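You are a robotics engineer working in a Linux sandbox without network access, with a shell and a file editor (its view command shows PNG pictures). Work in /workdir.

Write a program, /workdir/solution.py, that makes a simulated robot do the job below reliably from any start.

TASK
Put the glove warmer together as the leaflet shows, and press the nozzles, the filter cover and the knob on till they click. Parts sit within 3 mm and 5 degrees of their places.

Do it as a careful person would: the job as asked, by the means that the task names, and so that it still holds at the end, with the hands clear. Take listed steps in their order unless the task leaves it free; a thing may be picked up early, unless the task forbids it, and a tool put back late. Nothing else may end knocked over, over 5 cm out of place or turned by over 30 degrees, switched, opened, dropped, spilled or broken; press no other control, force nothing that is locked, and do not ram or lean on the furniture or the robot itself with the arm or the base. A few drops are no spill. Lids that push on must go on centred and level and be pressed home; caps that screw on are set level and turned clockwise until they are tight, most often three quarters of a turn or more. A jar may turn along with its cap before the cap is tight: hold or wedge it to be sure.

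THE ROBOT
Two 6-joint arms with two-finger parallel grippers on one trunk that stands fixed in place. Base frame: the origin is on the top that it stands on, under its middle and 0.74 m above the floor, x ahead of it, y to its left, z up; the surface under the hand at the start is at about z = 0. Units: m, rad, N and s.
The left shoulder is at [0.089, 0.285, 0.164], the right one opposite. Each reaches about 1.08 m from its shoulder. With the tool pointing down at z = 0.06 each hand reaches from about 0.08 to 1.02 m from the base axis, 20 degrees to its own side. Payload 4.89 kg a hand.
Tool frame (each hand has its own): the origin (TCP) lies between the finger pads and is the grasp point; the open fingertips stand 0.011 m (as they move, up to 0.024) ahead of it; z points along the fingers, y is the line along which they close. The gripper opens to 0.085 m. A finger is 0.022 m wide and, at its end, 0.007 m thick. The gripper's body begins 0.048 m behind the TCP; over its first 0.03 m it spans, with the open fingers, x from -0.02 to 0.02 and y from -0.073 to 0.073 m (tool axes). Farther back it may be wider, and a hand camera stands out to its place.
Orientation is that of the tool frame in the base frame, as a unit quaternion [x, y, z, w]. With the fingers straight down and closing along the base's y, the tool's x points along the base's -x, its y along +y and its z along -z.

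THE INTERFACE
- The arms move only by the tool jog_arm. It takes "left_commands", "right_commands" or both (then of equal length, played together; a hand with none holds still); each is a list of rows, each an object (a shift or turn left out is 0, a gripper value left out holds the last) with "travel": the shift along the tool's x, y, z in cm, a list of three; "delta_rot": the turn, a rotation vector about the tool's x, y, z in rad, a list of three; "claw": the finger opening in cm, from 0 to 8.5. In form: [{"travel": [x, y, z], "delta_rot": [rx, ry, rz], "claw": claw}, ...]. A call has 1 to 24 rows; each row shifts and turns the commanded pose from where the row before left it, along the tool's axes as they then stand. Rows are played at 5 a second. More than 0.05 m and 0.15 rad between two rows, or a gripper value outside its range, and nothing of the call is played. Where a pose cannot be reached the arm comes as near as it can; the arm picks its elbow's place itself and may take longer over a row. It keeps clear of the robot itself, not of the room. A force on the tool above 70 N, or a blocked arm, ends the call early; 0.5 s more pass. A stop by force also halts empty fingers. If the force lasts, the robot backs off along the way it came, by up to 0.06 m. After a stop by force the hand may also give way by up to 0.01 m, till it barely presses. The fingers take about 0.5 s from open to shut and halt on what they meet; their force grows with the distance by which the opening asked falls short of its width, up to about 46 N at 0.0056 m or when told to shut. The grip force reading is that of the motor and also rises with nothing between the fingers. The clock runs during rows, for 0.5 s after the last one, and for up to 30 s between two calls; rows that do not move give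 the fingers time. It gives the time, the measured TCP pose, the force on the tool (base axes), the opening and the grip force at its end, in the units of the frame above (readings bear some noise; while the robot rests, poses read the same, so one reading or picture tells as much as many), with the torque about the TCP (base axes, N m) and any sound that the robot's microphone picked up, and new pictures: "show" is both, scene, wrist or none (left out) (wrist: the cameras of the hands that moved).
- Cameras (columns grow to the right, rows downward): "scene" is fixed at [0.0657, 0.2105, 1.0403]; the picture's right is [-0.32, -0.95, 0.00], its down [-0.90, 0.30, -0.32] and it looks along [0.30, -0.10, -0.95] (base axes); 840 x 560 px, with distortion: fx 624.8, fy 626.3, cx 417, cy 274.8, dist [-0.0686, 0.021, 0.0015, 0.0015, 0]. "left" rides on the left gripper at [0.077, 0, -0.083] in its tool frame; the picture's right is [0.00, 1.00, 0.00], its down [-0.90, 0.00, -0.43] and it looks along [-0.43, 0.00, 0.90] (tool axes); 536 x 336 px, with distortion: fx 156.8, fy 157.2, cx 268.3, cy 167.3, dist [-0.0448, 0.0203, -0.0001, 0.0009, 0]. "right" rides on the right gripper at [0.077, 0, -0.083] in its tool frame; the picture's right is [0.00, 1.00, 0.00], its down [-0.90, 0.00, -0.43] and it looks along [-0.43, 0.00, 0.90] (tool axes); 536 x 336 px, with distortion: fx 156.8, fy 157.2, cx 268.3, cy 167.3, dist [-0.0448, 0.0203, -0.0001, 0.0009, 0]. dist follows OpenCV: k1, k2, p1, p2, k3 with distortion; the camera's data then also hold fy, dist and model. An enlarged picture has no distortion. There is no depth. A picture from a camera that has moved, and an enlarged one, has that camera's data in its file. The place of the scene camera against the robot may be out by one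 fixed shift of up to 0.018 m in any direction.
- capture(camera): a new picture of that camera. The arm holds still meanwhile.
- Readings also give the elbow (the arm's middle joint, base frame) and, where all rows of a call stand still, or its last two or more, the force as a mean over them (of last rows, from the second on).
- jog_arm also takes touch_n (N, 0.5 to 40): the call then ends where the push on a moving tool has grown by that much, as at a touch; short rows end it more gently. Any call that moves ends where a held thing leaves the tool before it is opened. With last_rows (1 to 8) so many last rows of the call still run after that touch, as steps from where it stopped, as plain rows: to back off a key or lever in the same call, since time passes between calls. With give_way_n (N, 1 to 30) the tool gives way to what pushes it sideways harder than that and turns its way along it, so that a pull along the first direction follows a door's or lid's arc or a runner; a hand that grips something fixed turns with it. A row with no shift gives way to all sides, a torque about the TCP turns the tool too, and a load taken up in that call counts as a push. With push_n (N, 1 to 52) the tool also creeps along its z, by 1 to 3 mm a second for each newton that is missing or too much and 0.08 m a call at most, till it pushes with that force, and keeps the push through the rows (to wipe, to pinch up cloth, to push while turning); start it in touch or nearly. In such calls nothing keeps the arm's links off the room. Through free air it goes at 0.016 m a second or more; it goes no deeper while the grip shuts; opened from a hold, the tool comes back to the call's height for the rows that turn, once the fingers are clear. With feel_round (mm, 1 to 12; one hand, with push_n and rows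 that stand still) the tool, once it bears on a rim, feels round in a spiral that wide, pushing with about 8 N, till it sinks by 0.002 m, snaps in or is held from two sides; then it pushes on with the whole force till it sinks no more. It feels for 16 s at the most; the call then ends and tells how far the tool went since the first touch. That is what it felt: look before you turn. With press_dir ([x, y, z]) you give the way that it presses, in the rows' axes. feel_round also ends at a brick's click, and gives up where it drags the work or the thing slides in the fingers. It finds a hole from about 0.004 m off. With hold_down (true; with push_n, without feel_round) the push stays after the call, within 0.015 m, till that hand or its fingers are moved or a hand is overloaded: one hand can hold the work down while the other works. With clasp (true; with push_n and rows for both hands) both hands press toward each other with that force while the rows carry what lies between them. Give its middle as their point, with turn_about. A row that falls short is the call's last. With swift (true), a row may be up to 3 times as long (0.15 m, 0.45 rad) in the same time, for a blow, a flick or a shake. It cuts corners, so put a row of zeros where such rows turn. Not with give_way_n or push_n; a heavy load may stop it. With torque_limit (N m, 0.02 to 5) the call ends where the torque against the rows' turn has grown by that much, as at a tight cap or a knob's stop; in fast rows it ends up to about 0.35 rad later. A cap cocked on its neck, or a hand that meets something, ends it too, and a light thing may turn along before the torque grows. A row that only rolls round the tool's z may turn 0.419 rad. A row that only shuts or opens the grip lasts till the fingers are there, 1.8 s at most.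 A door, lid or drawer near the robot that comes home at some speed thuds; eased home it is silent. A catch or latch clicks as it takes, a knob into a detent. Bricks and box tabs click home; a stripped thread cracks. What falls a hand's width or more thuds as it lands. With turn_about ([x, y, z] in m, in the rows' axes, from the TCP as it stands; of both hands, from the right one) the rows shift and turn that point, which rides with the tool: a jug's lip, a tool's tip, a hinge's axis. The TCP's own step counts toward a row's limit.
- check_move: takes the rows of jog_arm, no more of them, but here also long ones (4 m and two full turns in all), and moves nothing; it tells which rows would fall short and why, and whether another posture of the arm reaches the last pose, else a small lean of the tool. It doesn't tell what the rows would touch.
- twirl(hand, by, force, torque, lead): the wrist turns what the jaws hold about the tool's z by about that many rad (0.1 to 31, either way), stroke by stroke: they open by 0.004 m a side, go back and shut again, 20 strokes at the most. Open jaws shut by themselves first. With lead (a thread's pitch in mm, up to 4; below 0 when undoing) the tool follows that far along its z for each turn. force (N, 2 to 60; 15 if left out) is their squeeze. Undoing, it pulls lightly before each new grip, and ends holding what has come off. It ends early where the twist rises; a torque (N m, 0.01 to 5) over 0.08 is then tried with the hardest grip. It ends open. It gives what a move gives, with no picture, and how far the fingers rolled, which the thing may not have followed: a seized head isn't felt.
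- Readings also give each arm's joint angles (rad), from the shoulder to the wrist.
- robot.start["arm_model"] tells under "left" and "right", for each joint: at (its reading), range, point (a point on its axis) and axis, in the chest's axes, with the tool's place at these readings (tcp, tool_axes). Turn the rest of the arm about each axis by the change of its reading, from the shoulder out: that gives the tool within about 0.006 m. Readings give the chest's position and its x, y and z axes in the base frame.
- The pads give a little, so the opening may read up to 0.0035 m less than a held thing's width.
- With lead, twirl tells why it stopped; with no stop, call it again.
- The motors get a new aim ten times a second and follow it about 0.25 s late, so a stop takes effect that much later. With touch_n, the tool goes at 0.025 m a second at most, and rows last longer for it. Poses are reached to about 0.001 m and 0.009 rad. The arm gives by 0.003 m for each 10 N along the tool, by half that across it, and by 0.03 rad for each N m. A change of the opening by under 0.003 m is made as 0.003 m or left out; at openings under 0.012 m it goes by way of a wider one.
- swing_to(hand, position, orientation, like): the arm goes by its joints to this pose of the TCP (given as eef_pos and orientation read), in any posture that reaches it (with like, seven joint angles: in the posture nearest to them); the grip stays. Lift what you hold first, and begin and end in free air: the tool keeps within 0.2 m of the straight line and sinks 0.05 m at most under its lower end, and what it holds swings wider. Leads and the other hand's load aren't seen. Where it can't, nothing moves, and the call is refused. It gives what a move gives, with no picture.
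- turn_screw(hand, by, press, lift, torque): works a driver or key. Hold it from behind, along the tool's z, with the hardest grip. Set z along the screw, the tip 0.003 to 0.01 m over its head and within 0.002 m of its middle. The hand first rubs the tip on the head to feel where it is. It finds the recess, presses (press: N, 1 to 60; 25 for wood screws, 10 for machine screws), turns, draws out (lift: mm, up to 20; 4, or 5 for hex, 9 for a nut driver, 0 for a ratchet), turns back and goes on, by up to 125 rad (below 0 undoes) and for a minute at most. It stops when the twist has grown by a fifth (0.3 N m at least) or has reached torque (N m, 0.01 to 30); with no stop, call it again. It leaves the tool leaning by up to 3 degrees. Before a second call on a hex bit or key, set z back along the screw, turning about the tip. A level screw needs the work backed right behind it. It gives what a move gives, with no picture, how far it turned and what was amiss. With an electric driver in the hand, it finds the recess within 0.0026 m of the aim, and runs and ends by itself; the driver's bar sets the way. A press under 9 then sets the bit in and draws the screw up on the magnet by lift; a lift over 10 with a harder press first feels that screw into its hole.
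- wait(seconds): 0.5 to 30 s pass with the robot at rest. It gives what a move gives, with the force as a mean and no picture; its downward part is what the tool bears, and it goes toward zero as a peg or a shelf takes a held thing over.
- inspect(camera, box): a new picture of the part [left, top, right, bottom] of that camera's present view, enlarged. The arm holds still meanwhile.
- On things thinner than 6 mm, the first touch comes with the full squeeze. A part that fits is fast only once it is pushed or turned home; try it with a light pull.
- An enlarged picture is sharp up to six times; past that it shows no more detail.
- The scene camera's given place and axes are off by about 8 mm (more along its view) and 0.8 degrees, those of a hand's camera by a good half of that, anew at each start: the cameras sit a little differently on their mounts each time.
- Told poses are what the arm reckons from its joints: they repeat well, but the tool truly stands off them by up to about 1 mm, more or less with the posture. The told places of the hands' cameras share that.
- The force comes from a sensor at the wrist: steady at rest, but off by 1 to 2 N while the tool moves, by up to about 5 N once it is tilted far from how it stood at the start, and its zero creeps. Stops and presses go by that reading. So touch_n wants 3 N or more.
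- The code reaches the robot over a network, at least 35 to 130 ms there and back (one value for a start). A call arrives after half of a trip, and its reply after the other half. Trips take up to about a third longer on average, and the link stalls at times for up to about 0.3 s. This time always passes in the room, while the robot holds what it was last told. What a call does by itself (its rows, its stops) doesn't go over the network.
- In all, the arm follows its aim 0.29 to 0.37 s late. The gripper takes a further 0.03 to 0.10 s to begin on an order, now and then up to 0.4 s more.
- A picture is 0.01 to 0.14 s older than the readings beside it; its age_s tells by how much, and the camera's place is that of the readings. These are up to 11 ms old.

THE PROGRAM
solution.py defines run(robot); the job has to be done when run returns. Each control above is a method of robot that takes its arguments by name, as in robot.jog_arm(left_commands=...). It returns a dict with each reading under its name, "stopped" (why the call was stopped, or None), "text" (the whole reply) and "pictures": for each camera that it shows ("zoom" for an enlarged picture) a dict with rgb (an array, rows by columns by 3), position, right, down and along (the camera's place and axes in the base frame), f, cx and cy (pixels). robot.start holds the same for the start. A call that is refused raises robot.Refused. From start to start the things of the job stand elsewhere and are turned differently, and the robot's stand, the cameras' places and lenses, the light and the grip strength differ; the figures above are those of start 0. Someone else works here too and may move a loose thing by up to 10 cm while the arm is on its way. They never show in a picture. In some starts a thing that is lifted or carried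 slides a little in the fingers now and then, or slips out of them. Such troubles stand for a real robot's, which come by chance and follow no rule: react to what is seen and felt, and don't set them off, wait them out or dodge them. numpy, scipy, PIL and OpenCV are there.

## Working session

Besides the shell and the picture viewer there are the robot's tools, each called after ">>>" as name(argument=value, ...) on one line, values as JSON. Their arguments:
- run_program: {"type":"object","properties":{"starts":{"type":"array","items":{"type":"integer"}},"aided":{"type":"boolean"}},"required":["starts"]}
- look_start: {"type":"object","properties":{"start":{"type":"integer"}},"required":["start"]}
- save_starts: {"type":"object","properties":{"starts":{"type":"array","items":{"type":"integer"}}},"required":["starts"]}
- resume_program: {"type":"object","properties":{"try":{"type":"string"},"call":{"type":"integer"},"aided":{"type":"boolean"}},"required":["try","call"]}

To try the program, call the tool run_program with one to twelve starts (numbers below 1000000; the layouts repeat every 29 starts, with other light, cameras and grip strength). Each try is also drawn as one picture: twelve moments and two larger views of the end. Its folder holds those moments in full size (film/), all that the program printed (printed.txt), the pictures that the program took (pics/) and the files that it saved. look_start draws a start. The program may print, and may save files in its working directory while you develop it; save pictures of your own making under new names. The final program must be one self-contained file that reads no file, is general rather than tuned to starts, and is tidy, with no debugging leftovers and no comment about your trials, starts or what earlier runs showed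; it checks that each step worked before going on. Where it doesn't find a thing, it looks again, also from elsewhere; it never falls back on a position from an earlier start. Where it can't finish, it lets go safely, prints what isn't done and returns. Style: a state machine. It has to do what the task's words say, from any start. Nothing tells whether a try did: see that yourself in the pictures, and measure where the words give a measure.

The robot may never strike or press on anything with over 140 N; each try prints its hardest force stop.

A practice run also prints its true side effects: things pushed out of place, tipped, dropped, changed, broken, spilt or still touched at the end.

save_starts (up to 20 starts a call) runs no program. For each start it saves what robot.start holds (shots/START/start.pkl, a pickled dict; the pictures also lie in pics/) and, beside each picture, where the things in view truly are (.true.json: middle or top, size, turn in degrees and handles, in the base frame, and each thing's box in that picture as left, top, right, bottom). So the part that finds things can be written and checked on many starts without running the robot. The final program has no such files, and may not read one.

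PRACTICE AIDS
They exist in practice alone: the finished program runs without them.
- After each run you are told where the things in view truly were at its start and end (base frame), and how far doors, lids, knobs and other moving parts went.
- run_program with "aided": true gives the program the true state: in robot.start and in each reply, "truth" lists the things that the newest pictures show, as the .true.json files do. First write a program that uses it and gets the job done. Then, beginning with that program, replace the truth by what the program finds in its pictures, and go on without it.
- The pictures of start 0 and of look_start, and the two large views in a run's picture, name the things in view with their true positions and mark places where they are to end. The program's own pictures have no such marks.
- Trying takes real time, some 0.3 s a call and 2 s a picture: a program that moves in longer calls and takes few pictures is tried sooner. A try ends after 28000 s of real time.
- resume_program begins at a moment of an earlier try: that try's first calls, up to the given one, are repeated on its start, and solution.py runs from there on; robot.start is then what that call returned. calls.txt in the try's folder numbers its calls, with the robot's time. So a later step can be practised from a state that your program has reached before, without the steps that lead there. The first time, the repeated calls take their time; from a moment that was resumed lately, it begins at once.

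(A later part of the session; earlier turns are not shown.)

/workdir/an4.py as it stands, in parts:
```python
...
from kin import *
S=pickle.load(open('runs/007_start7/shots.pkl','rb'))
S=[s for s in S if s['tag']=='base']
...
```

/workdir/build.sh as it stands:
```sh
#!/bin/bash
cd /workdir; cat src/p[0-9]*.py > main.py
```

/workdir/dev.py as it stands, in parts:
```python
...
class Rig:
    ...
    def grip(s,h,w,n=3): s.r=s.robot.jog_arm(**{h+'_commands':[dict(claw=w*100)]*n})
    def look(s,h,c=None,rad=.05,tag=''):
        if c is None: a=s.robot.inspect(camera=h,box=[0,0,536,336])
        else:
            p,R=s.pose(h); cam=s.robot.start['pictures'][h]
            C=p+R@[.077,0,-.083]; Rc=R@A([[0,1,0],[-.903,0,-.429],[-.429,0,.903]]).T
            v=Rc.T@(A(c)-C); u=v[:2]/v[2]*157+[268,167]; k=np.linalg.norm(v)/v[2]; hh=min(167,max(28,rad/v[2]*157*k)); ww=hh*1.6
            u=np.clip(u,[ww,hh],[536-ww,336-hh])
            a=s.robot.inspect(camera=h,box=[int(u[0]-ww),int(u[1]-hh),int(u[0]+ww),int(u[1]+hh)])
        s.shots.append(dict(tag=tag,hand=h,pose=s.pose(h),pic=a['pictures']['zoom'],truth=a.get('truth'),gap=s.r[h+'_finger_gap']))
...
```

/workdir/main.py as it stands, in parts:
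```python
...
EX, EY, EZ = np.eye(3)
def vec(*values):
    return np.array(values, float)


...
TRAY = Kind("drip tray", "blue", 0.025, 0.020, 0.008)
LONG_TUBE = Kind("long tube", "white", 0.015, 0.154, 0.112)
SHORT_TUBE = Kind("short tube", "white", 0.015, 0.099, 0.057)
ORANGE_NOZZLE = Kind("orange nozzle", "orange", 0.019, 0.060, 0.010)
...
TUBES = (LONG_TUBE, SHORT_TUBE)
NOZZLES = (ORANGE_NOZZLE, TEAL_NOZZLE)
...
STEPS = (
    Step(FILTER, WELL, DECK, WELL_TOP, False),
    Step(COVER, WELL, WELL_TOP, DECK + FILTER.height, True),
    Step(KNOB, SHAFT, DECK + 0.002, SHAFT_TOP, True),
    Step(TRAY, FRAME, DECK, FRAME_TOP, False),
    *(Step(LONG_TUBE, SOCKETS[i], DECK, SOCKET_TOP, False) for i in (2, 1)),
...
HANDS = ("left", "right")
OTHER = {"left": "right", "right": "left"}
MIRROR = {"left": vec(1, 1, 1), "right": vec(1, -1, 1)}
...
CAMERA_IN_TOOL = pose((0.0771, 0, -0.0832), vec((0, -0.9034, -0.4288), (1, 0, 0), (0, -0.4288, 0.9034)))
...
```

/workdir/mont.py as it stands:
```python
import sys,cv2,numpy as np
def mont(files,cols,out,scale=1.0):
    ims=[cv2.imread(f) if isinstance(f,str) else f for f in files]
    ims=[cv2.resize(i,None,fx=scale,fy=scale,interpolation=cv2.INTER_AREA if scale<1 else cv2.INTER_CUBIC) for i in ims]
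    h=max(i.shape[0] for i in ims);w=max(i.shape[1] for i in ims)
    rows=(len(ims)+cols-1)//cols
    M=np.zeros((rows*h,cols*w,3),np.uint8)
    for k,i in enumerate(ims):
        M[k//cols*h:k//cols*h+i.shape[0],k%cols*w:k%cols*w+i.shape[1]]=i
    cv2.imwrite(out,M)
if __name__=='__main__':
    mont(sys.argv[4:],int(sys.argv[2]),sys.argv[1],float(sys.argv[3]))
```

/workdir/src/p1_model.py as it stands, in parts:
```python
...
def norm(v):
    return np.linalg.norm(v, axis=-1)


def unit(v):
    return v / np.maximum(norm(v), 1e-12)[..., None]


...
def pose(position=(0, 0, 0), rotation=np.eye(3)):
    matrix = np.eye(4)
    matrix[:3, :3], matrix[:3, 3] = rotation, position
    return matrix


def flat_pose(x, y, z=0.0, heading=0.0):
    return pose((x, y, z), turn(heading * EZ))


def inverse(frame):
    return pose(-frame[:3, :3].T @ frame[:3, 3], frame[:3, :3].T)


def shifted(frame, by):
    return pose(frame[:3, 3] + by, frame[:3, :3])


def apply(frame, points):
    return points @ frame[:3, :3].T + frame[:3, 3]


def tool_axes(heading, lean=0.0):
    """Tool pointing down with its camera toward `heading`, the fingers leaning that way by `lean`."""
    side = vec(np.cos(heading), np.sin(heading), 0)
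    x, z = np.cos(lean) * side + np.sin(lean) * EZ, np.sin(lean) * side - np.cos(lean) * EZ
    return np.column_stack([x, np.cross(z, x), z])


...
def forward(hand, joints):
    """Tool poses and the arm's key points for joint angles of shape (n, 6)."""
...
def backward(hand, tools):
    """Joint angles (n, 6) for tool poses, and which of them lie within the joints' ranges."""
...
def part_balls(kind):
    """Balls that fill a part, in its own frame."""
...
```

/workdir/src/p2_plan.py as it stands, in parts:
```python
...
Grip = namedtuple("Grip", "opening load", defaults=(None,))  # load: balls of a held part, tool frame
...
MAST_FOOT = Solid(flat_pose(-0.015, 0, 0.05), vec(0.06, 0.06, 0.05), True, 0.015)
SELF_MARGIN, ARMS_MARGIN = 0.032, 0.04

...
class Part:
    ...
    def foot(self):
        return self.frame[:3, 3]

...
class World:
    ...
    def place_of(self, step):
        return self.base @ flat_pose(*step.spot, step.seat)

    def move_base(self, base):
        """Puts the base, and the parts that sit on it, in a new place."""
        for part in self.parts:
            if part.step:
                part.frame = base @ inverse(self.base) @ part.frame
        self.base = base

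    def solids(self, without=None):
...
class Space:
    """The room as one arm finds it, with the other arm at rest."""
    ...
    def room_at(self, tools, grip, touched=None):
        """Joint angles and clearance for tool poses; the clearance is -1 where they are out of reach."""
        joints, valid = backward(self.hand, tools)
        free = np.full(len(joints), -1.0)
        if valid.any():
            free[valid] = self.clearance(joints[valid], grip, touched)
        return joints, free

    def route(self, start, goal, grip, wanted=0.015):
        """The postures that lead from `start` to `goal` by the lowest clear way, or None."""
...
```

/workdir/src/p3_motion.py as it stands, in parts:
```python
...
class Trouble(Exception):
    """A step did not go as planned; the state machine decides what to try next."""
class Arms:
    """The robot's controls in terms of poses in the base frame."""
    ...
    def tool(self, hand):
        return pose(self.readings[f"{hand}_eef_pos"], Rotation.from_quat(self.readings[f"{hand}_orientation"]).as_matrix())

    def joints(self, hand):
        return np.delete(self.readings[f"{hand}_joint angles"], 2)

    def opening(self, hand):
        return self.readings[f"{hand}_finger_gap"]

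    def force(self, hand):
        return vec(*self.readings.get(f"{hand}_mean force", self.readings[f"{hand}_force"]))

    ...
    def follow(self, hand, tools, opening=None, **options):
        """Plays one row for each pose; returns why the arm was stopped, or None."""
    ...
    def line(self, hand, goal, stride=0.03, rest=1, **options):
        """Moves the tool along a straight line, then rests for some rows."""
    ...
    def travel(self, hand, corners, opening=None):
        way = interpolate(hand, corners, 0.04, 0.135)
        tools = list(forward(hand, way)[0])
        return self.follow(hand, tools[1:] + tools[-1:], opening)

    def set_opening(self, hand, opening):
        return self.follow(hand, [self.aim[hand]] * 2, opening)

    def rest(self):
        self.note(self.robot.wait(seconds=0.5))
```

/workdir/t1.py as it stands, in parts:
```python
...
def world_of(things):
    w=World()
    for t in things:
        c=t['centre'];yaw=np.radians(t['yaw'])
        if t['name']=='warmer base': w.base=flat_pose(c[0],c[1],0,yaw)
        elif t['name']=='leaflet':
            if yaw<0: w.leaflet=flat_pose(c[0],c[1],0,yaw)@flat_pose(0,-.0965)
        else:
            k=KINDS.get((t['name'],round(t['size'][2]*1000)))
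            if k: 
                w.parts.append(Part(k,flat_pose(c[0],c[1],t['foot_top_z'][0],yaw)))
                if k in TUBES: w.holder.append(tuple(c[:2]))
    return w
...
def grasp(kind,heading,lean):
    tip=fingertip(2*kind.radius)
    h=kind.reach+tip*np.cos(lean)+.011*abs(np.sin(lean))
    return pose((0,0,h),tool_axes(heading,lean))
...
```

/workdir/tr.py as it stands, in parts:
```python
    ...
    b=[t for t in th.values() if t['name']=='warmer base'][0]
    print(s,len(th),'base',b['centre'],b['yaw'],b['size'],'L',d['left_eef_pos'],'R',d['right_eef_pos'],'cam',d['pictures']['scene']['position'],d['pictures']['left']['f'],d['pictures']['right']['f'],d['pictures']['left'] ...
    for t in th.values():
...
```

```bash
cd /workdir; sed -i 's/SELF_MARGIN, ARMS_MARGIN = 0.032, 0.04/SELF_MARGIN, ARMS_MARGIN = 0.022, 0.04/' src/p2_plan.py; ./build.sh; cat > aided.py <<'E'
import pickle,time,traceback
from t1 import *
PARK={h:backward(h,pose(vec(.7,.42,.42)*MIRROR[h],tool_axes(np.pi)))[0][0] for h in HANDS}
PARK['right']=backward('right',pose(vec(.45,-.5,.35),tool_axes(np.pi)))[0][0]
def extra(r):
    std=('stopped','text','time','truth','pictures','chest position','chest axes')
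    return {k:v for k,v in r.items() if k not in std and not any(k.endswith(e) for e in('eef_pos','orientation','_force','torque','finger_gap','angles','elbow','of','mean force'))}
class Job:
    def __init__(s,robot):
        s.robot=robot; s.a=Arms(robot); s.shots=[]; s.things=robot.start['truth']; s.w=world_of(s.things); s.ctx={}
        note=s.a.note
        def n2(r):
            e=extra(r)
            if e or r['stopped']: print('   >>',r['time'],r['stopped'],e)
            return note(r)
        s.a.note=n2
    def look(s,h,c=None,rad=.05,tag=''):
        T=s.a.tool(h)
        if c is None: box=[0,0,536,336]
        else:
            v=apply(inverse(T@CAMERA_IN_TOOL),c); u=v[:2]/v[2]*157+[268,167]; k=norm(v)/v[2]; hh=min(167,max(28,rad/v[2]*157*k)); ww=hh*1.6
            u=np.clip(u,[ww,hh],[536-ww,336-hh]); box=[int(u[0]-ww),int(u[1]-hh),int(u[0]+ww),int(u[1]+hh)]
        a=s.robot.inspect(camera=h,box=box)
        s.shots.append(dict(tag=tag,hand=h,tool=T,pic=a['pictures']['zoom'],truth=a.get('truth'),gap=s.a.opening(h),**s.ctx))
        return a['truth']
    def space(s,h,without=None,other=None): return Space(h,s.w.solids(without),s.a.joints(OTHER[h]) if other is None else other)
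    def goto(s,h,q,grip,without=None):
        if q.shape==(4,4): q=backward(h,q)[0][0]
        r=s.space(h,without).route(s.a.joints(h),q,grip)
        if r is None: raise Trouble('no route')
        st=s.a.travel(h,r,None if grip.load is not None else grip.opening)
        if st: raise Trouble(st)
    def park(s,h):
        if abs(s.a.joints(h)-PARK[h]).max()>.02: s.goto(h,PARK[h],Grip(.085))
    def plan(s,part,step):
        k=part.kind; goal=s.w.place_of(step); best=[]
        H=np.radians([0,180]) if k is TRAY else np.radians(np.arange(0,360,10))
        for h in HANDS:
            sp=Space(h,s.w.solids(part),PARK[OTHER[h]])
            for lean in np.radians((0,10,20,30,40,50,60)):
                G=[grasp(k,a,lean) for a in H]
                def sweep(fr,op,ups):
                    f=np.full(len(H),.012)
                    for u in ups[::-1]:
                        q,c=sp.room_at([shifted(fr@g,u*EZ) for g in G],Grip(op)); f=np.minimum(f,c)
                    return q,f
                qp,fp=sweep(part.frame,2*k.radius+.018,(0,.02,.045)); qs,fs=sweep(goal,2*k.radius+.01,(0,.03,.06))
                for i in np.where(fp>-.002)[0]:
                    for j in np.where(fs>-.002)[0]:
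                        cost=-100*(fp[i]+fs[j])+lean*(1.5 if step.clicks else .7)+.15*abs(qp[i]-qs[j]).sum()+.1*(abs(qp[i,5])+abs(qs[j,5]))
                        best.append((cost,h,lean,H[i],H[j],fp[i],fs[j]))
        return min(best)
    def sync(s,truth):
        w=world_of(truth)
        for p in w.parts:
            same=[o for o in s.w.parts if o.kind is p.kind]
            if any(norm(o.foot[:2]-p.foot[:2])<.004 for o in same): continue
            cand=[o for o in same if not o.step and not any(n.kind is o.kind and norm(o.foot[:2]-n.foot[:2])<.004 for n in w.parts)]
            if len(same)<sum(t.kind is p.kind for t in STEPS): s.w.parts.append(p); print('new',p.kind.name)
            elif cand:
                o=min(cand,key=lambda o:norm(o.foot-p.foot)); print('MOVED',p.kind.name,o.foot,p.foot,s.a.readings['time']); o.frame=p.frame
        if w.base is not None and norm(w.base[:2,3]-s.w.base[:2,3])>.0015: print('BASE MOVED',w.base[:2,3]-s.w.base[:2,3]); s.w.move_base(w.base)
        if w.leaflet is not None: s.w.leaflet=w.leaflet
    def true_of(s,truth,k,near):
        c=[t for t in truth if t['name'] in k.name]
        return min(c,key=lambda t:norm(t['centre']-near)) if c else None
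    def step(s,step):
        a=s.a;k=step.kind; s.ctx=dict(step=STEPS.index(step))
        for attempt in range(4):
            ps=[p for p in s.w.parts if p.kind is k and not p.step]
            part=max(ps,key=lambda p:p.foot[0])
            cost,h,lean,hp,hs,fp,fs=s.plan(part,step)
            print(k.name,h,np.degrees([lean,hp,hs]).round(),round(fp,3),round(fs,3),'t',a.readings['time'])
            s.park(OTHER[h]); G=grasp(k,hp,lean); op=2*k.radius+.018
            was=part.foot.copy()
            s.goto(h,shifted(part.frame@G,.045*EZ),Grip(op))
            s.sync(s.look(h,tag='wide'))
            if norm(part.foot-was)<.004: break
        s.look(h,part.middle,.05,'pre')
        st=a.line(h,part.frame@G,.012)
        a.set_opening(h,0); T=a.tool(h)
        print('  gap',a.opening(h),a.readings[h+'_finger_force'],a.force(h),'err',((part.frame@G)[:3,3]-T[:3,3]).round(4))
        held=inverse(G); b=part_balls(k); grip=Grip(2*k.radius,np.c_[apply(held,b[:,:3]),b[:,3]])
        if a.line(h,shifted(a.aim[h],.03*EZ),.012): raise Trouble('lift')
        goal=s.w.place_of(step)@grasp(k,hs,lean); rise=step.mouth-step.seat
        back=-unit(goal[:3,0]*[1,1,0])
        s.goto(h,shifted(goal,(rise+.03)*EZ+back*(.025 if lean<.2 else 0)),grip,part)
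        tr=s.look(h,tag='heldwide')
        mid=apply(a.tool(h)@held,vec(0,0,k.height/2))
        s.look(h,mid,.055,'held')
        t=s.true_of(tr,k,mid); off=t['centre']-mid; print('  in hand off',(a.tool(h)[:3,:3].T@off*1000).round(1),t['tilt'],a.opening(h))
        wb=world_of(tr).base
        if wb is not None and norm(wb[:2,3]-s.w.base[:2,3])>.0015: print('BASE MOVED'); s.w.move_base(wb); goal=s.w.place_of(step)@grasp(k,hs,lean)
        if k in NOZZLES:
            u=s.true_of(tr,LONG_TUBE if k is ORANGE_NOZZLE else SHORT_TUBE,s.w.place_of(step)[:3,3]); goal=shifted(goal,(u['centre']-s.w.place_of(step)[:3,3])*[1,1,0])
        if norm(off)>.002: goal=shifted(goal,-off)
        a.line(h,shifted(goal,(rise+.006)*EZ),.02,rest=2); f0=a.force(h)
        def rep(tag): print('  ',tag,((a.tool(h)[:3,3]-goal[:3,3])*1000).round(1),(a.force(h)-f0).round(1),a.readings[h+'_torque'],a.opening(h))
        rep('hover')
        a.line(h,shifted(goal,-.004*EZ),.002,rest=0,touch_n=4); rep('touch')
        if step.clicks:
            a.clicked=False; a.aim[h]=a.tool(h)
            for i in range(12):
                a.line(h,shifted(a.aim[h],-.003*EZ),.0015,rest=2); a.aim[h]=a.aim[h] ; rep('press')
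                if a.clicked or a.force(h)[2]-f0[2]>50: break
            a.line(h,shifted(a.tool(h),.0*EZ),.003,rest=2); rep('relax')
        a.set_opening(h,2*k.radius+.01)
        a.line(h,shifted(a.aim[h],.045*EZ),.02)
        tr=s.look(h,s.w.place_of(step)[:3,3]+k.height/2*EZ,.05,'after')
        t=s.true_of(tr,k,s.w.place_of(step)[:3,3])
        print('  placed',(apply(inverse(s.w.base),vec(*t['centre']))[:2]-step.spot).round(4),t['foot_top_z'],t['tilt'],t['yaw'])
        part.frame=s.w.place_of(step); part.step=step
    def run(s):
        a=s.a
        for h in HANDS:
            if a.joints(h)[4]<0:
                T=forward(h,PARK[h])[0][0]
                a.note(s.robot.swing_to(hand=h,position=T[:3,3].tolist(),orientation=Rotation.from_matrix(T[:3,:3]).as_quat().tolist(),like=np.insert(PARK[h],2,0).tolist())); a.aim[h]=a.tool(h)
        if s.w.leaflet is None: s.w.leaflet=flat_pose(.47,.15,0,-np.pi/2)
        s.park('right')
        for h,p,hd,ln in (('left',(.42,.42,.27),190,35),('right',(.33,-.1,.25),180,25)):
            s.park(OTHER[h]); s.goto(h,pose(p,tool_axes(np.radians(hd),np.radians(ln))),Grip(.085))
            tr=s.look(h,tag='survey'); s.sync(tr); s.look(h,vec(.3,p[1],0),.2,'survey2')
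            s.w.holder=[tuple(p.foot[:2]) for p in s.w.parts if p.kind in TUBES]
        for st in STEPS: s.step(st)
        s.park('right');s.park('left')
def run(robot):
    j=Job(robot)
    try: j.run()
    except Exception:
        print(traceback.format_exc()[-600:])
        j.a.rest();j.a.rest()
        for h in HANDS: print(h,j.a.tool(h)[:3,3],j.a.opening(h)); j.look(h,tag='fail')
    pickle.dump(j.shots,open('shots.pkl','wb'))
    print('\n'*1500)
E
cat > solution.py <<'E'
import sys
sys.path.insert(0,'/workdir')
from aided import run
E
```

```text
(no output)
```

>>> run_program(starts=[4], aided=true)

```text
start 4: the program ran to its end; ended at 27 s after 19 calls; force stops 0; side effects: none; picture: runs/009_start4/film.png
truly, at the start (base frame, m): warmer base middle [0.261, 0.149, 0.04], turned -79.0 degrees; short tube middle [0.215, 0.386, 0.056], turned -94.0 degrees; long tube middle [0.413, 0.371, 0.083], turned -94.0 degrees; long tube middle [0.347, 0.376, 0.083], turned -94.0 degrees; short tube middle [0.281, 0.381, 0.056], turned -94.0 degrees; air filter middle [0.232, 0.515, 0.014], turned -91.0 degrees; drip tray middle [0.419, -0.068, 0.01], turned -92.0 degrees; nozzle middle [0.111, -0.095, 0.024], turned -122.0 degrees; nozzle middle [0.191, -0.056, 0.03], turned -62.0 degrees; nozzle middle [0.312, -0.141, 0.03], turned -90.0 degrees; nozzle middle [0.291, -0.072, 0.024], turned -77.0 degrees; filter cover middle [0.37, 0.519, 0.01], turned -68.0 degrees; timer knob middle [0.484, -0.132, 0.01], turned -111.0 degrees; leaflet middle [0.569, 0.142, 0.133], turned -89.0 degrees; tube holder middle [0.314, 0.379, 0.011], turned -94.0 degrees; leaflet middle [0.851, 0.15, 0.133], turned 90.0 degrees
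truly, at the end (base frame, m): warmer base middle [0.261, 0.149, 0.04], turned -79.0 degrees; short tube middle [0.221, 0.466, 0.015], turned -101.0 degrees; long tube middle [0.413, 0.371, 0.083], turned -94.0 degrees; long tube middle [0.347, 0.376, 0.083], turned -94.0 degrees; short tube middle [0.281, 0.381, 0.056], turned -94.0 degrees; drip tray middle [0.419, -0.068, 0.01], turned -92.0 degrees; nozzle middle [0.111, -0.095, 0.024], turned -122.0 degrees; nozzle middle [0.191, -0.056, 0.03], turned -62.0 degrees; nozzle middle [0.312, -0.141, 0.03], turned -90.0 degrees; nozzle middle [0.291, -0.072, 0.024], turned -77.0 degrees; filter cover middle [0.37, 0.519, 0.01], turned -68.0 degrees; timer knob middle [0.484, -0.132, 0.01], turned -111.0 degrees; tube holder middle [0.314, 0.379, 0.011], turned -94.0 degrees
air filter left [ 30. 290. 200.] 0.012 0.006 t 11.2
MOVED short tube [0.215 0.386 0.006] [0.218 0.39  0.005] 19.6
  gap 0.0403 40.4 [ 0.84 -0.06 29.98] err [-0.0028 -0.0025 -0.0123]
   >> 24.6 stopped in row 4 (left hand): the held thing left the tool; the commanded pose is now the measured one {'stopped in row 4 (left hand)': 'the held thing left the tool; the commanded pose is now the measured one'}
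Traceback (most recent call last):
  File "/workdir/aided.py", line 129, in run
    try: j.run()
         ~~~~~^^
  File "/workdir/aided.py", line 125, in run
    for st in STEPS: s.step(st)
                     ~~~~~~^^^^
  File "/workdir/aided.py", line 84, in step
    if a.line(h,shifted(a.aim[h],.03*EZ),.012): raise Trouble('lift')
                                                ^^^^^^^^^^^^^^^^^^^^^
main.Trouble: lift

left [0.2317 0.5141 0.0697] 0.0
right [ 0.45   -0.5001  0.3502] 0.0853
```

```bash
cd /workdir; grep -v '^$' $(ls -d runs/*| tail -1)/printed.txt | cut -c1-220
```

```text
air filter left [ 30. 290. 200.] 0.012 0.006 t 11.2
MOVED short tube [0.215 0.386 0.006] [0.218 0.39  0.005] 19.6
  gap 0.0403 40.4 [ 0.84 -0.06 29.98] err [-0.0028 -0.0025 -0.0123]
   >> 24.6 stopped in row 4 (left hand): the held thing left the tool; the commanded pose is now the measured one {'stopped in row 4 (left hand)': 'the held thing left the tool; the commanded pose is now the measured one
Traceback (most recent call last):
  File "/workdir/aided.py", line 129, in run
    try: j.run()
         ~~~~~^^
  File "/workdir/aided.py", line 125, in run
    for st in STEPS: s.step(st)
                     ~~~~~~^^^^
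  File "/workdir/aided.py", line 84, in step
    if a.line(h,shifted(a.aim[h],.03*EZ),.012): raise Trouble('lift')
                                                ^^^^^^^^^^^^^^^^^^^^^
main.Trouble: lift
left [0.2317 0.5141 0.0697] 0.0
right [ 0.45   -0.5001  0.3502] 0.0853
```

View /workdir/runs/009_start4/film.png

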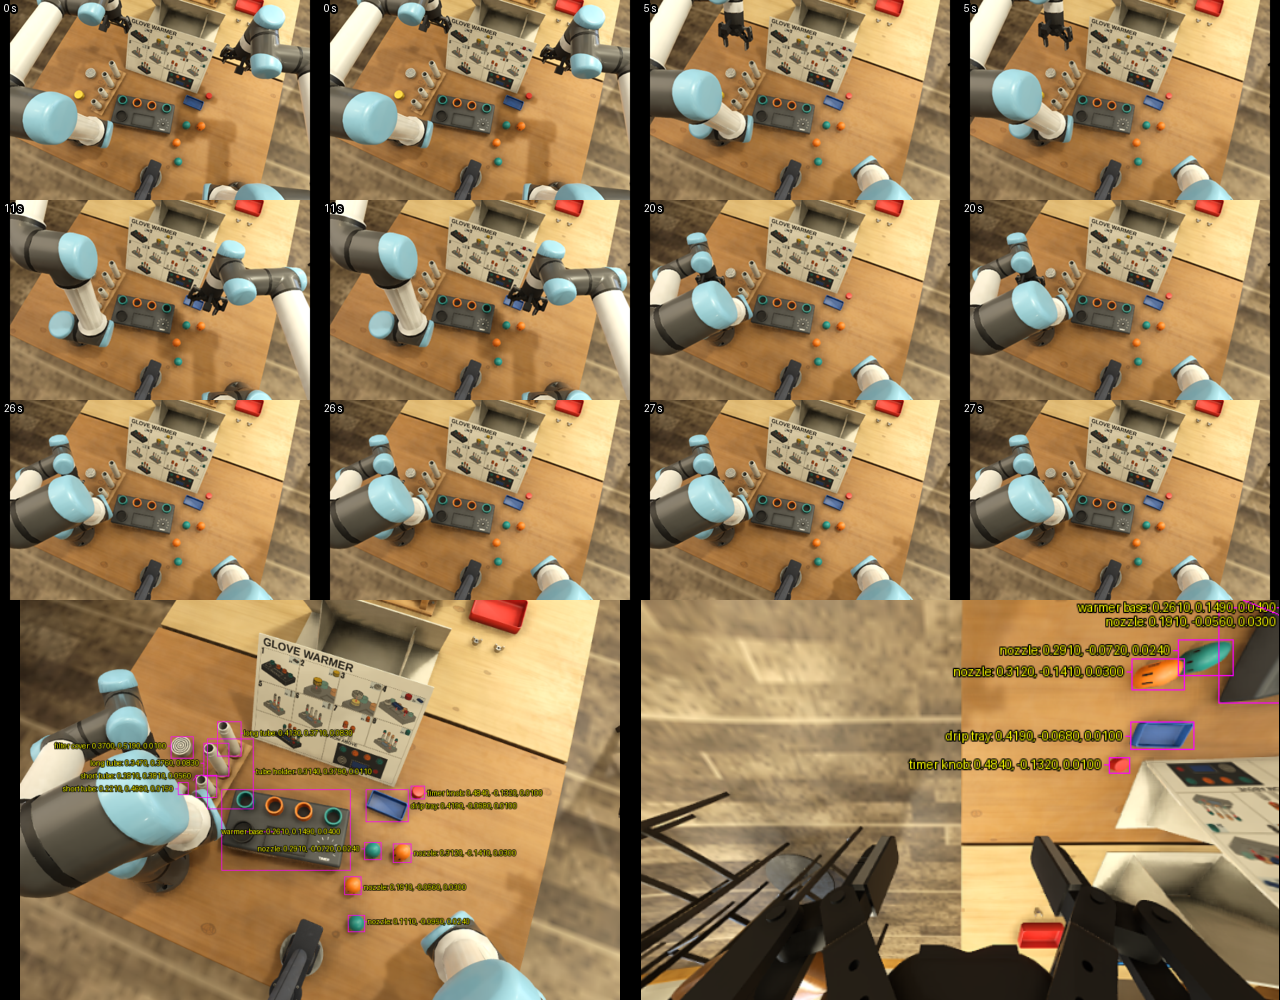

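```bash
cd /workdir; cat runs/009_start4/calls.txt; python3 mont.py w/b.png 3 1 runs/009_start4/pics/*zoom.png
```

```text
1 3.1 s jog_arm
2 5.0 s jog_arm
3 5.1 s inspect
4 5.2 s inspect
5 7.9 s jog_arm
6 11.2 s jog_arm
7 11.3 s inspect
8 11.4 s inspect
9 15.2 s jog_arm
10 19.6 s jog_arm
11 19.7 s inspect
12 19.8 s inspect
13 21.5 s jog_arm
14 23.4 s jog_arm
15 24.6 s jog_arm
16 25.7 s wait
17 26.8 s wait
18 26.9 s inspect
19 27.0 s inspect
```

View /workdir/w/b.png

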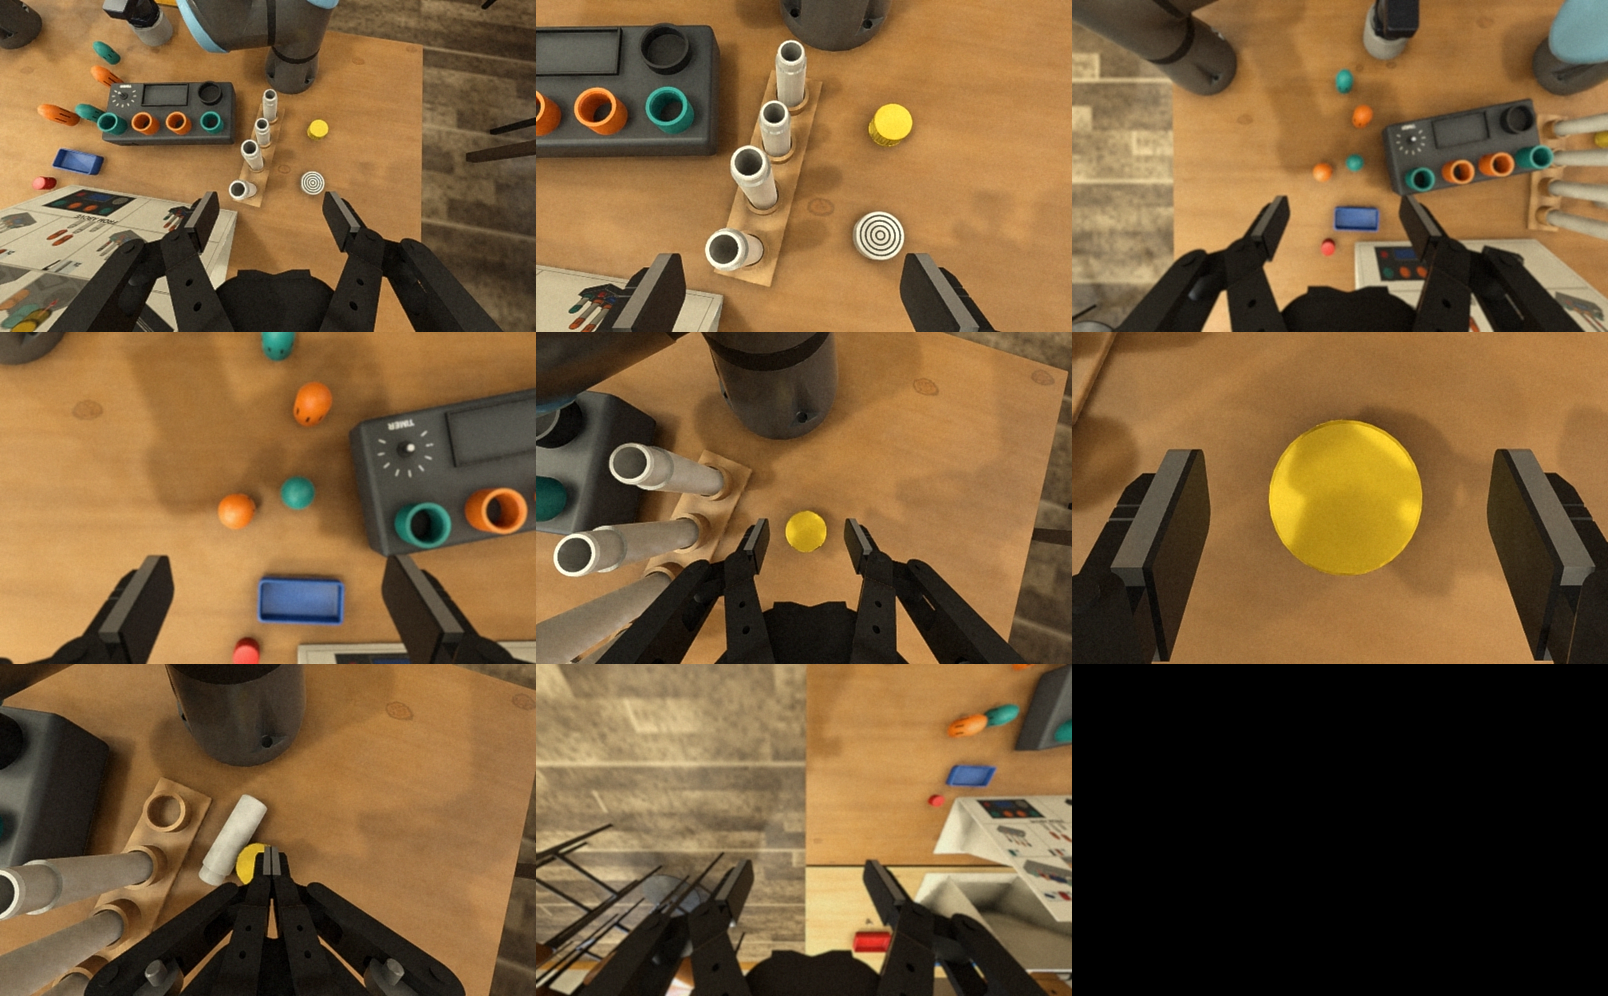

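```bash
cd /workdir; cat > solution.py <<'E'
import sys
sys.path.insert(0,'/workdir')
from aided import *
def run(robot):
    j=Job(robot);a=j.a
    if j.w.leaflet is None: j.w.leaflet=flat_pose(.47,.15,0,-np.pi/2)
    j.park('left')
    j.goto('right',pose((.36,.2,.15),tool_axes(np.radians(130),np.radians(60))),Grip(.085))
    def tubes(tr): return sorted([(t['centre'],t['tilt']) for t in tr if t['name']=='short tube'])
    t0=tubes(j.look('right')); print(t0)
    c=t0[0][0]; D=np.hypot(c[0]-.06,c[1]-.42); ang=np.arctan2(c[1]-.42,c[0]-.06)
    for q2 in (0.4,0,-.4,-.75):
        def Q(phi): return vec(-phi,q2,1.3-q2*.6,1.3+q2*.4,1.57,-.3)
        phi=ang+np.arccos(min(1,.115/D))
        a.travel('left',np.array([a.joints('left'),Q(phi)]))
        for i in range(40):
            phi+=.003/D
            a.follow('left',list(forward('left',Q(phi))[0])*1)
            t=tubes(j.look('right') if i%1==0 else a.readings['truth'])
            if t[:1]!=t0[:1]: break
        print('q2',q2,'perp',round(D*np.cos(phi-ang),4),'along',round(D*np.sin(phi-ang),4),t[:1],a.joints('left')[:2])
        a.travel('left',np.array([a.joints('left'),Q(phi-.06)]));a.travel('left',np.array([a.joints('left'),Q(ang+np.arccos(min(1,.115/D)))]))
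        t0=tubes(j.look('right')); c=t0[0][0]; D=np.hypot(c[0]-.06,c[1]-.42); ang=np.arctan2(c[1]-.42,c[0]-.06)
        if t0[0][1]>3: break
E
```

```text
(no output)
```

>>> run_program(starts=[4,19,8,20], aided=true)

```text
start 4: the program ran to its end; ended at 31 s after 45 calls; force stops 0; side effects: none; picture: runs/010_start4/film.png
truly, at the start (base frame, m): warmer base middle [0.261, 0.149, 0.04], turned -79.0 degrees; short tube middle [0.215, 0.386, 0.056], turned -94.0 degrees; long tube middle [0.413, 0.371, 0.083], turned -94.0 degrees; long tube middle [0.347, 0.376, 0.083], turned -94.0 degrees; short tube middle [0.281, 0.381, 0.056], turned -94.0 degrees; air filter middle [0.232, 0.515, 0.014], turned -91.0 degrees; drip tray middle [0.419, -0.068, 0.01], turned -92.0 degrees; nozzle middle [0.111, -0.095, 0.024], turned -122.0 degrees; nozzle middle [0.191, -0.056, 0.03], turned -62.0 degrees; nozzle middle [0.312, -0.141, 0.03], turned -90.0 degrees; nozzle middle [0.291, -0.072, 0.024], turned -77.0 degrees; filter cover middle [0.37, 0.519, 0.01], turned -68.0 degrees; timer knob middle [0.484, -0.132, 0.01], turned -111.0 degrees; leaflet middle [0.569, 0.142, 0.133], turned -89.0 degrees; tube holder middle [0.314, 0.379, 0.011], turned -94.0 degrees; leaflet middle [0.851, 0.15, 0.133], turned 90.0 degrees
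truly, at the end (base frame, m): warmer base middle [0.261, 0.149, 0.04], turned -79.0 degrees; short tube middle [0.259, 0.414, 0.028], turned -39.0 degrees; long tube middle [0.413, 0.371, 0.083], turned -94.0 degrees; long tube middle [0.347, 0.376, 0.083], turned -94.0 degrees; short tube middle [0.281, 0.381, 0.056], turned -94.0 degrees; air filter middle [0.232, 0.515, 0.014], turned -91.0 degrees; drip tray middle [0.419, -0.068, 0.01], turned -92.0 degrees; nozzle middle [0.111, -0.095, 0.024], turned -122.0 degrees; nozzle middle [0.191, -0.056, 0.03], turned -62.0 degrees; nozzle middle [0.312, -0.141, 0.03], turned -90.0 degrees; nozzle middle [0.291, -0.072, 0.024], turned -77.0 degrees; filter cover middle [0.37, 0.519, 0.01], turned -68.0 degrees; timer knob middle [0.484, -0.132, 0.01], turned -111.0 degrees; leaflet middle [0.569, 0.142, 0.133], turned -89.0 degrees; tube holder middle [0.314, 0.379, 0.011], turned -94.0 degrees
[([0.215, 0.386, 0.056], 0), ([0.281, 0.381, 0.056], 0)]
q2 0.4 perp 0.0692 along 0.1428 [([0.222, 0.392, 0.057], 11)] [-0.908  0.394]

start 19: the program ran to its end; ended at 42 s after 69 calls; force stops 0; side effects: none; picture: runs/010_start19/film.png
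truly, at the start (base frame, m): warmer base middle [0.285, 0.141, 0.04], turned -89.0 degrees; short tube middle [0.174, 0.386, 0.056], turned -96.0 degrees; long tube middle [0.371, 0.366, 0.083], turned -96.0 degrees; long tube middle [0.306, 0.372, 0.083], turned -96.0 degrees; short tube middle [0.24, 0.379, 0.056], turned -96.0 degrees; air filter middle [0.235, 0.494, 0.014], turned -122.0 degrees; drip tray middle [0.399, -0.084, 0.01], turned -89.0 degrees; nozzle middle [0.255, -0.09, 0.03], turned -75.0 degrees; nozzle middle [0.32, -0.122, 0.03], turned -94.0 degrees; nozzle middle [0.323, -0.061, 0.024], turned -94.0 degrees; filter cover middle [0.395, 0.495, 0.01], turned -103.0 degrees; timer knob middle [0.278, -0.206, 0.01], turned -72.0 degrees; leaflet middle [0.595, 0.073, 0.133], turned -93.0 degrees; leaflet middle [0.851, 0.15, 0.133], turned 90.0 degrees
truly, at the end (base frame, m): warmer base middle [0.285, 0.141, 0.04], turned -89.0 degrees; short tube middle [0.184, 0.404, 0.056], turned -98.0 degrees; long tube middle [0.371, 0.366, 0.083], turned -96.0 degrees; long tube middle [0.306, 0.372, 0.083], turned -96.0 degrees; short tube middle [0.24, 0.379, 0.056], turned -96.0 degrees; air filter middle [0.235, 0.494, 0.014], turned -122.0 degrees; drip tray middle [0.399, -0.084, 0.01], turned -89.0 degrees; nozzle middle [0.112, -0.096, 0.024], turned -77.0 degrees; nozzle middle [0.255, -0.09, 0.03], turned -75.0 degrees; nozzle middle [0.32, -0.122, 0.03], turned -94.0 degrees; nozzle middle [0.323, -0.061, 0.024], turned -94.0 degrees; filter cover middle [0.395, 0.495, 0.01], turned -103.0 degrees; timer knob middle [0.278, -0.206, 0.01], turned -72.0 degrees; tube holder middle [0.273, 0.376, 0.011], turned -96.0 degrees; leaflet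 middle [0.595, 0.073, 0.133], turned -93.0 degrees; leaflet middle [0.851, 0.15, 0.133], turned 90.0 degrees
[([0.174, 0.386, 0.056], 0), ([0.24, 0.379, 0.056], 0)]
q2 0.4 perp 0.0602 along 0.1026 [([0.184, 0.404, 0.056], 30)] [-0.754  0.398]

start 8: the program ran to its end; ended at 36 s after 51 calls; force stops 0; side effects: none; picture: runs/010_start8/film.png
truly, at the start (base frame, m): warmer base middle [0.245, 0.153, 0.04], turned -79.0 degrees; short tube middle [0.239, 0.374, 0.056], turned -85.0 degrees; long tube middle [0.437, 0.391, 0.083], turned -85.0 degrees; long tube middle [0.371, 0.386, 0.083], turned -85.0 degrees; short tube middle [0.305, 0.38, 0.056], turned -85.0 degrees; air filter middle [0.27, 0.52, 0.014], turned -61.0 degrees; drip tray middle [0.43, -0.075, 0.01], turned -88.0 degrees; nozzle middle [0.146, -0.169, 0.024], turned -97.0 degrees; nozzle middle [0.157, -0.055, 0.03], turned -61.0 degrees; nozzle middle [0.322, -0.162, 0.03], turned -114.0 degrees; nozzle middle [0.306, -0.089, 0.024], turned -55.0 degrees; filter cover middle [0.426, 0.496, 0.01], turned -77.0 degrees; timer knob middle [0.53, -0.15, 0.01], turned -100.0 degrees; leaflet middle [0.613, 0.122, 0.133], turned -93.0 degrees; leaflet middle [0.851, 0.15, 0.133], turned 90.0 degrees; tube holder middle [0.338, 0.383, 0.011], turned -85.0 degrees
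truly, at the end (base frame, m): warmer base middle [0.245, 0.153, 0.04], turned -79.0 degrees; short tube middle [0.279, 0.408, 0.027], turned -17.0 degrees; long tube middle [0.437, 0.391, 0.083], turned -85.0 degrees; long tube middle [0.371, 0.386, 0.083], turned -85.0 degrees; short tube middle [0.305, 0.38, 0.056], turned -85.0 degrees; air filter middle [0.27, 0.52, 0.014], turned -61.0 degrees; drip tray middle [0.43, -0.075, 0.01], turned -88.0 degrees; nozzle middle [0.146, -0.169, 0.024], turned -97.0 degrees; nozzle middle [0.157, -0.055, 0.03], turned -61.0 degrees; nozzle middle [0.322, -0.162, 0.03], turned -114.0 degrees; nozzle middle [0.306, -0.089, 0.024], turned -55.0 degrees; filter cover middle [0.426, 0.496, 0.01], turned -77.0 degrees; timer knob middle [0.53, -0.15, 0.01], turned -100.0 degrees; tube holder middle [0.338, 0.383, 0.011], turned -85.0 degrees; leaflet middle [0.613, 0.122, 0.133], turned -93.0 degrees
[([0.239, 0.374, 0.056], 0), ([0.305, 0.38, 0.056], 0)]
q2 0.4 perp 0.0572 along 0.1758 [([0.251, 0.381, 0.058], 19)] [-1.004  0.403]

start 20: the program ran to its end; ended at 180 s after 339 calls; force stops 0; side effects: none; picture: runs/010_start20/film.png
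truly, at the start (base frame, m): warmer base middle [0.244, 0.129, 0.04], turned -87.0 degrees; short tube middle [0.26, 0.346, 0.056], turned -91.0 degrees; long tube middle [0.458, 0.344, 0.083], turned -91.0 degrees; long tube middle [0.392, 0.345, 0.083], turned -91.0 degrees; short tube middle [0.326, 0.346, 0.056], turned -91.0 degrees; air filter middle [0.181, 0.489, 0.014], turned -81.0 degrees; drip tray middle [0.431, -0.021, 0.01], turned -108.0 degrees; nozzle middle [0.256, -0.065, 0.024], turned -104.0 degrees; nozzle middle [0.122, -0.052, 0.03], turned -86.0 degrees; nozzle middle [0.32, -0.129, 0.03], turned -72.0 degrees; nozzle middle [0.315, -0.061, 0.024], turned -94.0 degrees; filter cover middle [0.342, 0.446, 0.01], turned -118.0 degrees; timer knob middle [0.408, -0.159, 0.01], turned -55.0 degrees; leaflet middle [0.611, 0.145, 0.133], turned -91.0 degrees; tube holder middle [0.359, 0.345, 0.011], turned -91.0 degrees; leaflet middle [0.851, 0.15, 0.133], turned 90.0 degrees
truly, at the end (base frame, m): warmer base middle [0.244, 0.129, 0.04], turned -87.0 degrees; short tube middle [0.26, 0.346, 0.056], turned -91.0 degrees; long tube middle [0.458, 0.344, 0.083], turned -91.0 degrees; long tube middle [0.392, 0.345, 0.083], turned -91.0 degrees; short tube middle [0.326, 0.346, 0.056], turned -91.0 degrees; air filter middle [0.181, 0.489, 0.014], turned -81.0 degrees; drip tray middle [0.431, -0.021, 0.01], turned -108.0 degrees; nozzle middle [0.256, -0.065, 0.024], turned -104.0 degrees; nozzle middle [0.122, -0.052, 0.03], turned -86.0 degrees; nozzle middle [0.32, -0.129, 0.03], turned -72.0 degrees; nozzle middle [0.315, -0.061, 0.024], turned -94.0 degrees; filter cover middle [0.342, 0.446, 0.01], turned -118.0 degrees; timer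 knob middle [0.408, -0.159, 0.01], turned -55.0 degrees; tube holder middle [0.359, 0.345, 0.011], turned -91.0 degrees; leaflet middle [0.611, 0.145, 0.133], turned -91.0 degrees
[([0.26, 0.346, 0.056], 0), ([0.326, 0.346, 0.056], 0)]
q2 0.4 perp 0.0015 along 0.2132 [([0.26, 0.346, 0.056], 0)] [-1.213  0.396]
q2 0 perp 0.0015 along 0.2132 [([0.26, 0.346, 0.056], 0)] [-1.216 -0.002]
q2 -0.4 perp 0.0015 along 0.2132 [([0.26, 0.346, 0.056], 0)] [-1.218 -0.396]
q2 -0.75 perp 0.0015 along 0.2132 [([0.26, 0.346, 0.056], 0)] [-1.22  -0.752]
```

```bash
cd /workdir; python3 - <<'E'
import glob,cv2
from mont import mont
ims=[]
for r in ('010_start4','010_start19','010_start8'):
    f=sorted(glob.glob(f'runs/{r}/pics/*zoom.png'))
    ims+=[cv2.imread(x)[0:220,100:440] for x in (f[-5],f[-3],f[-2])]
mont(ims,3,'w/b.png',1.7)
E
```

```text
(no output)
```

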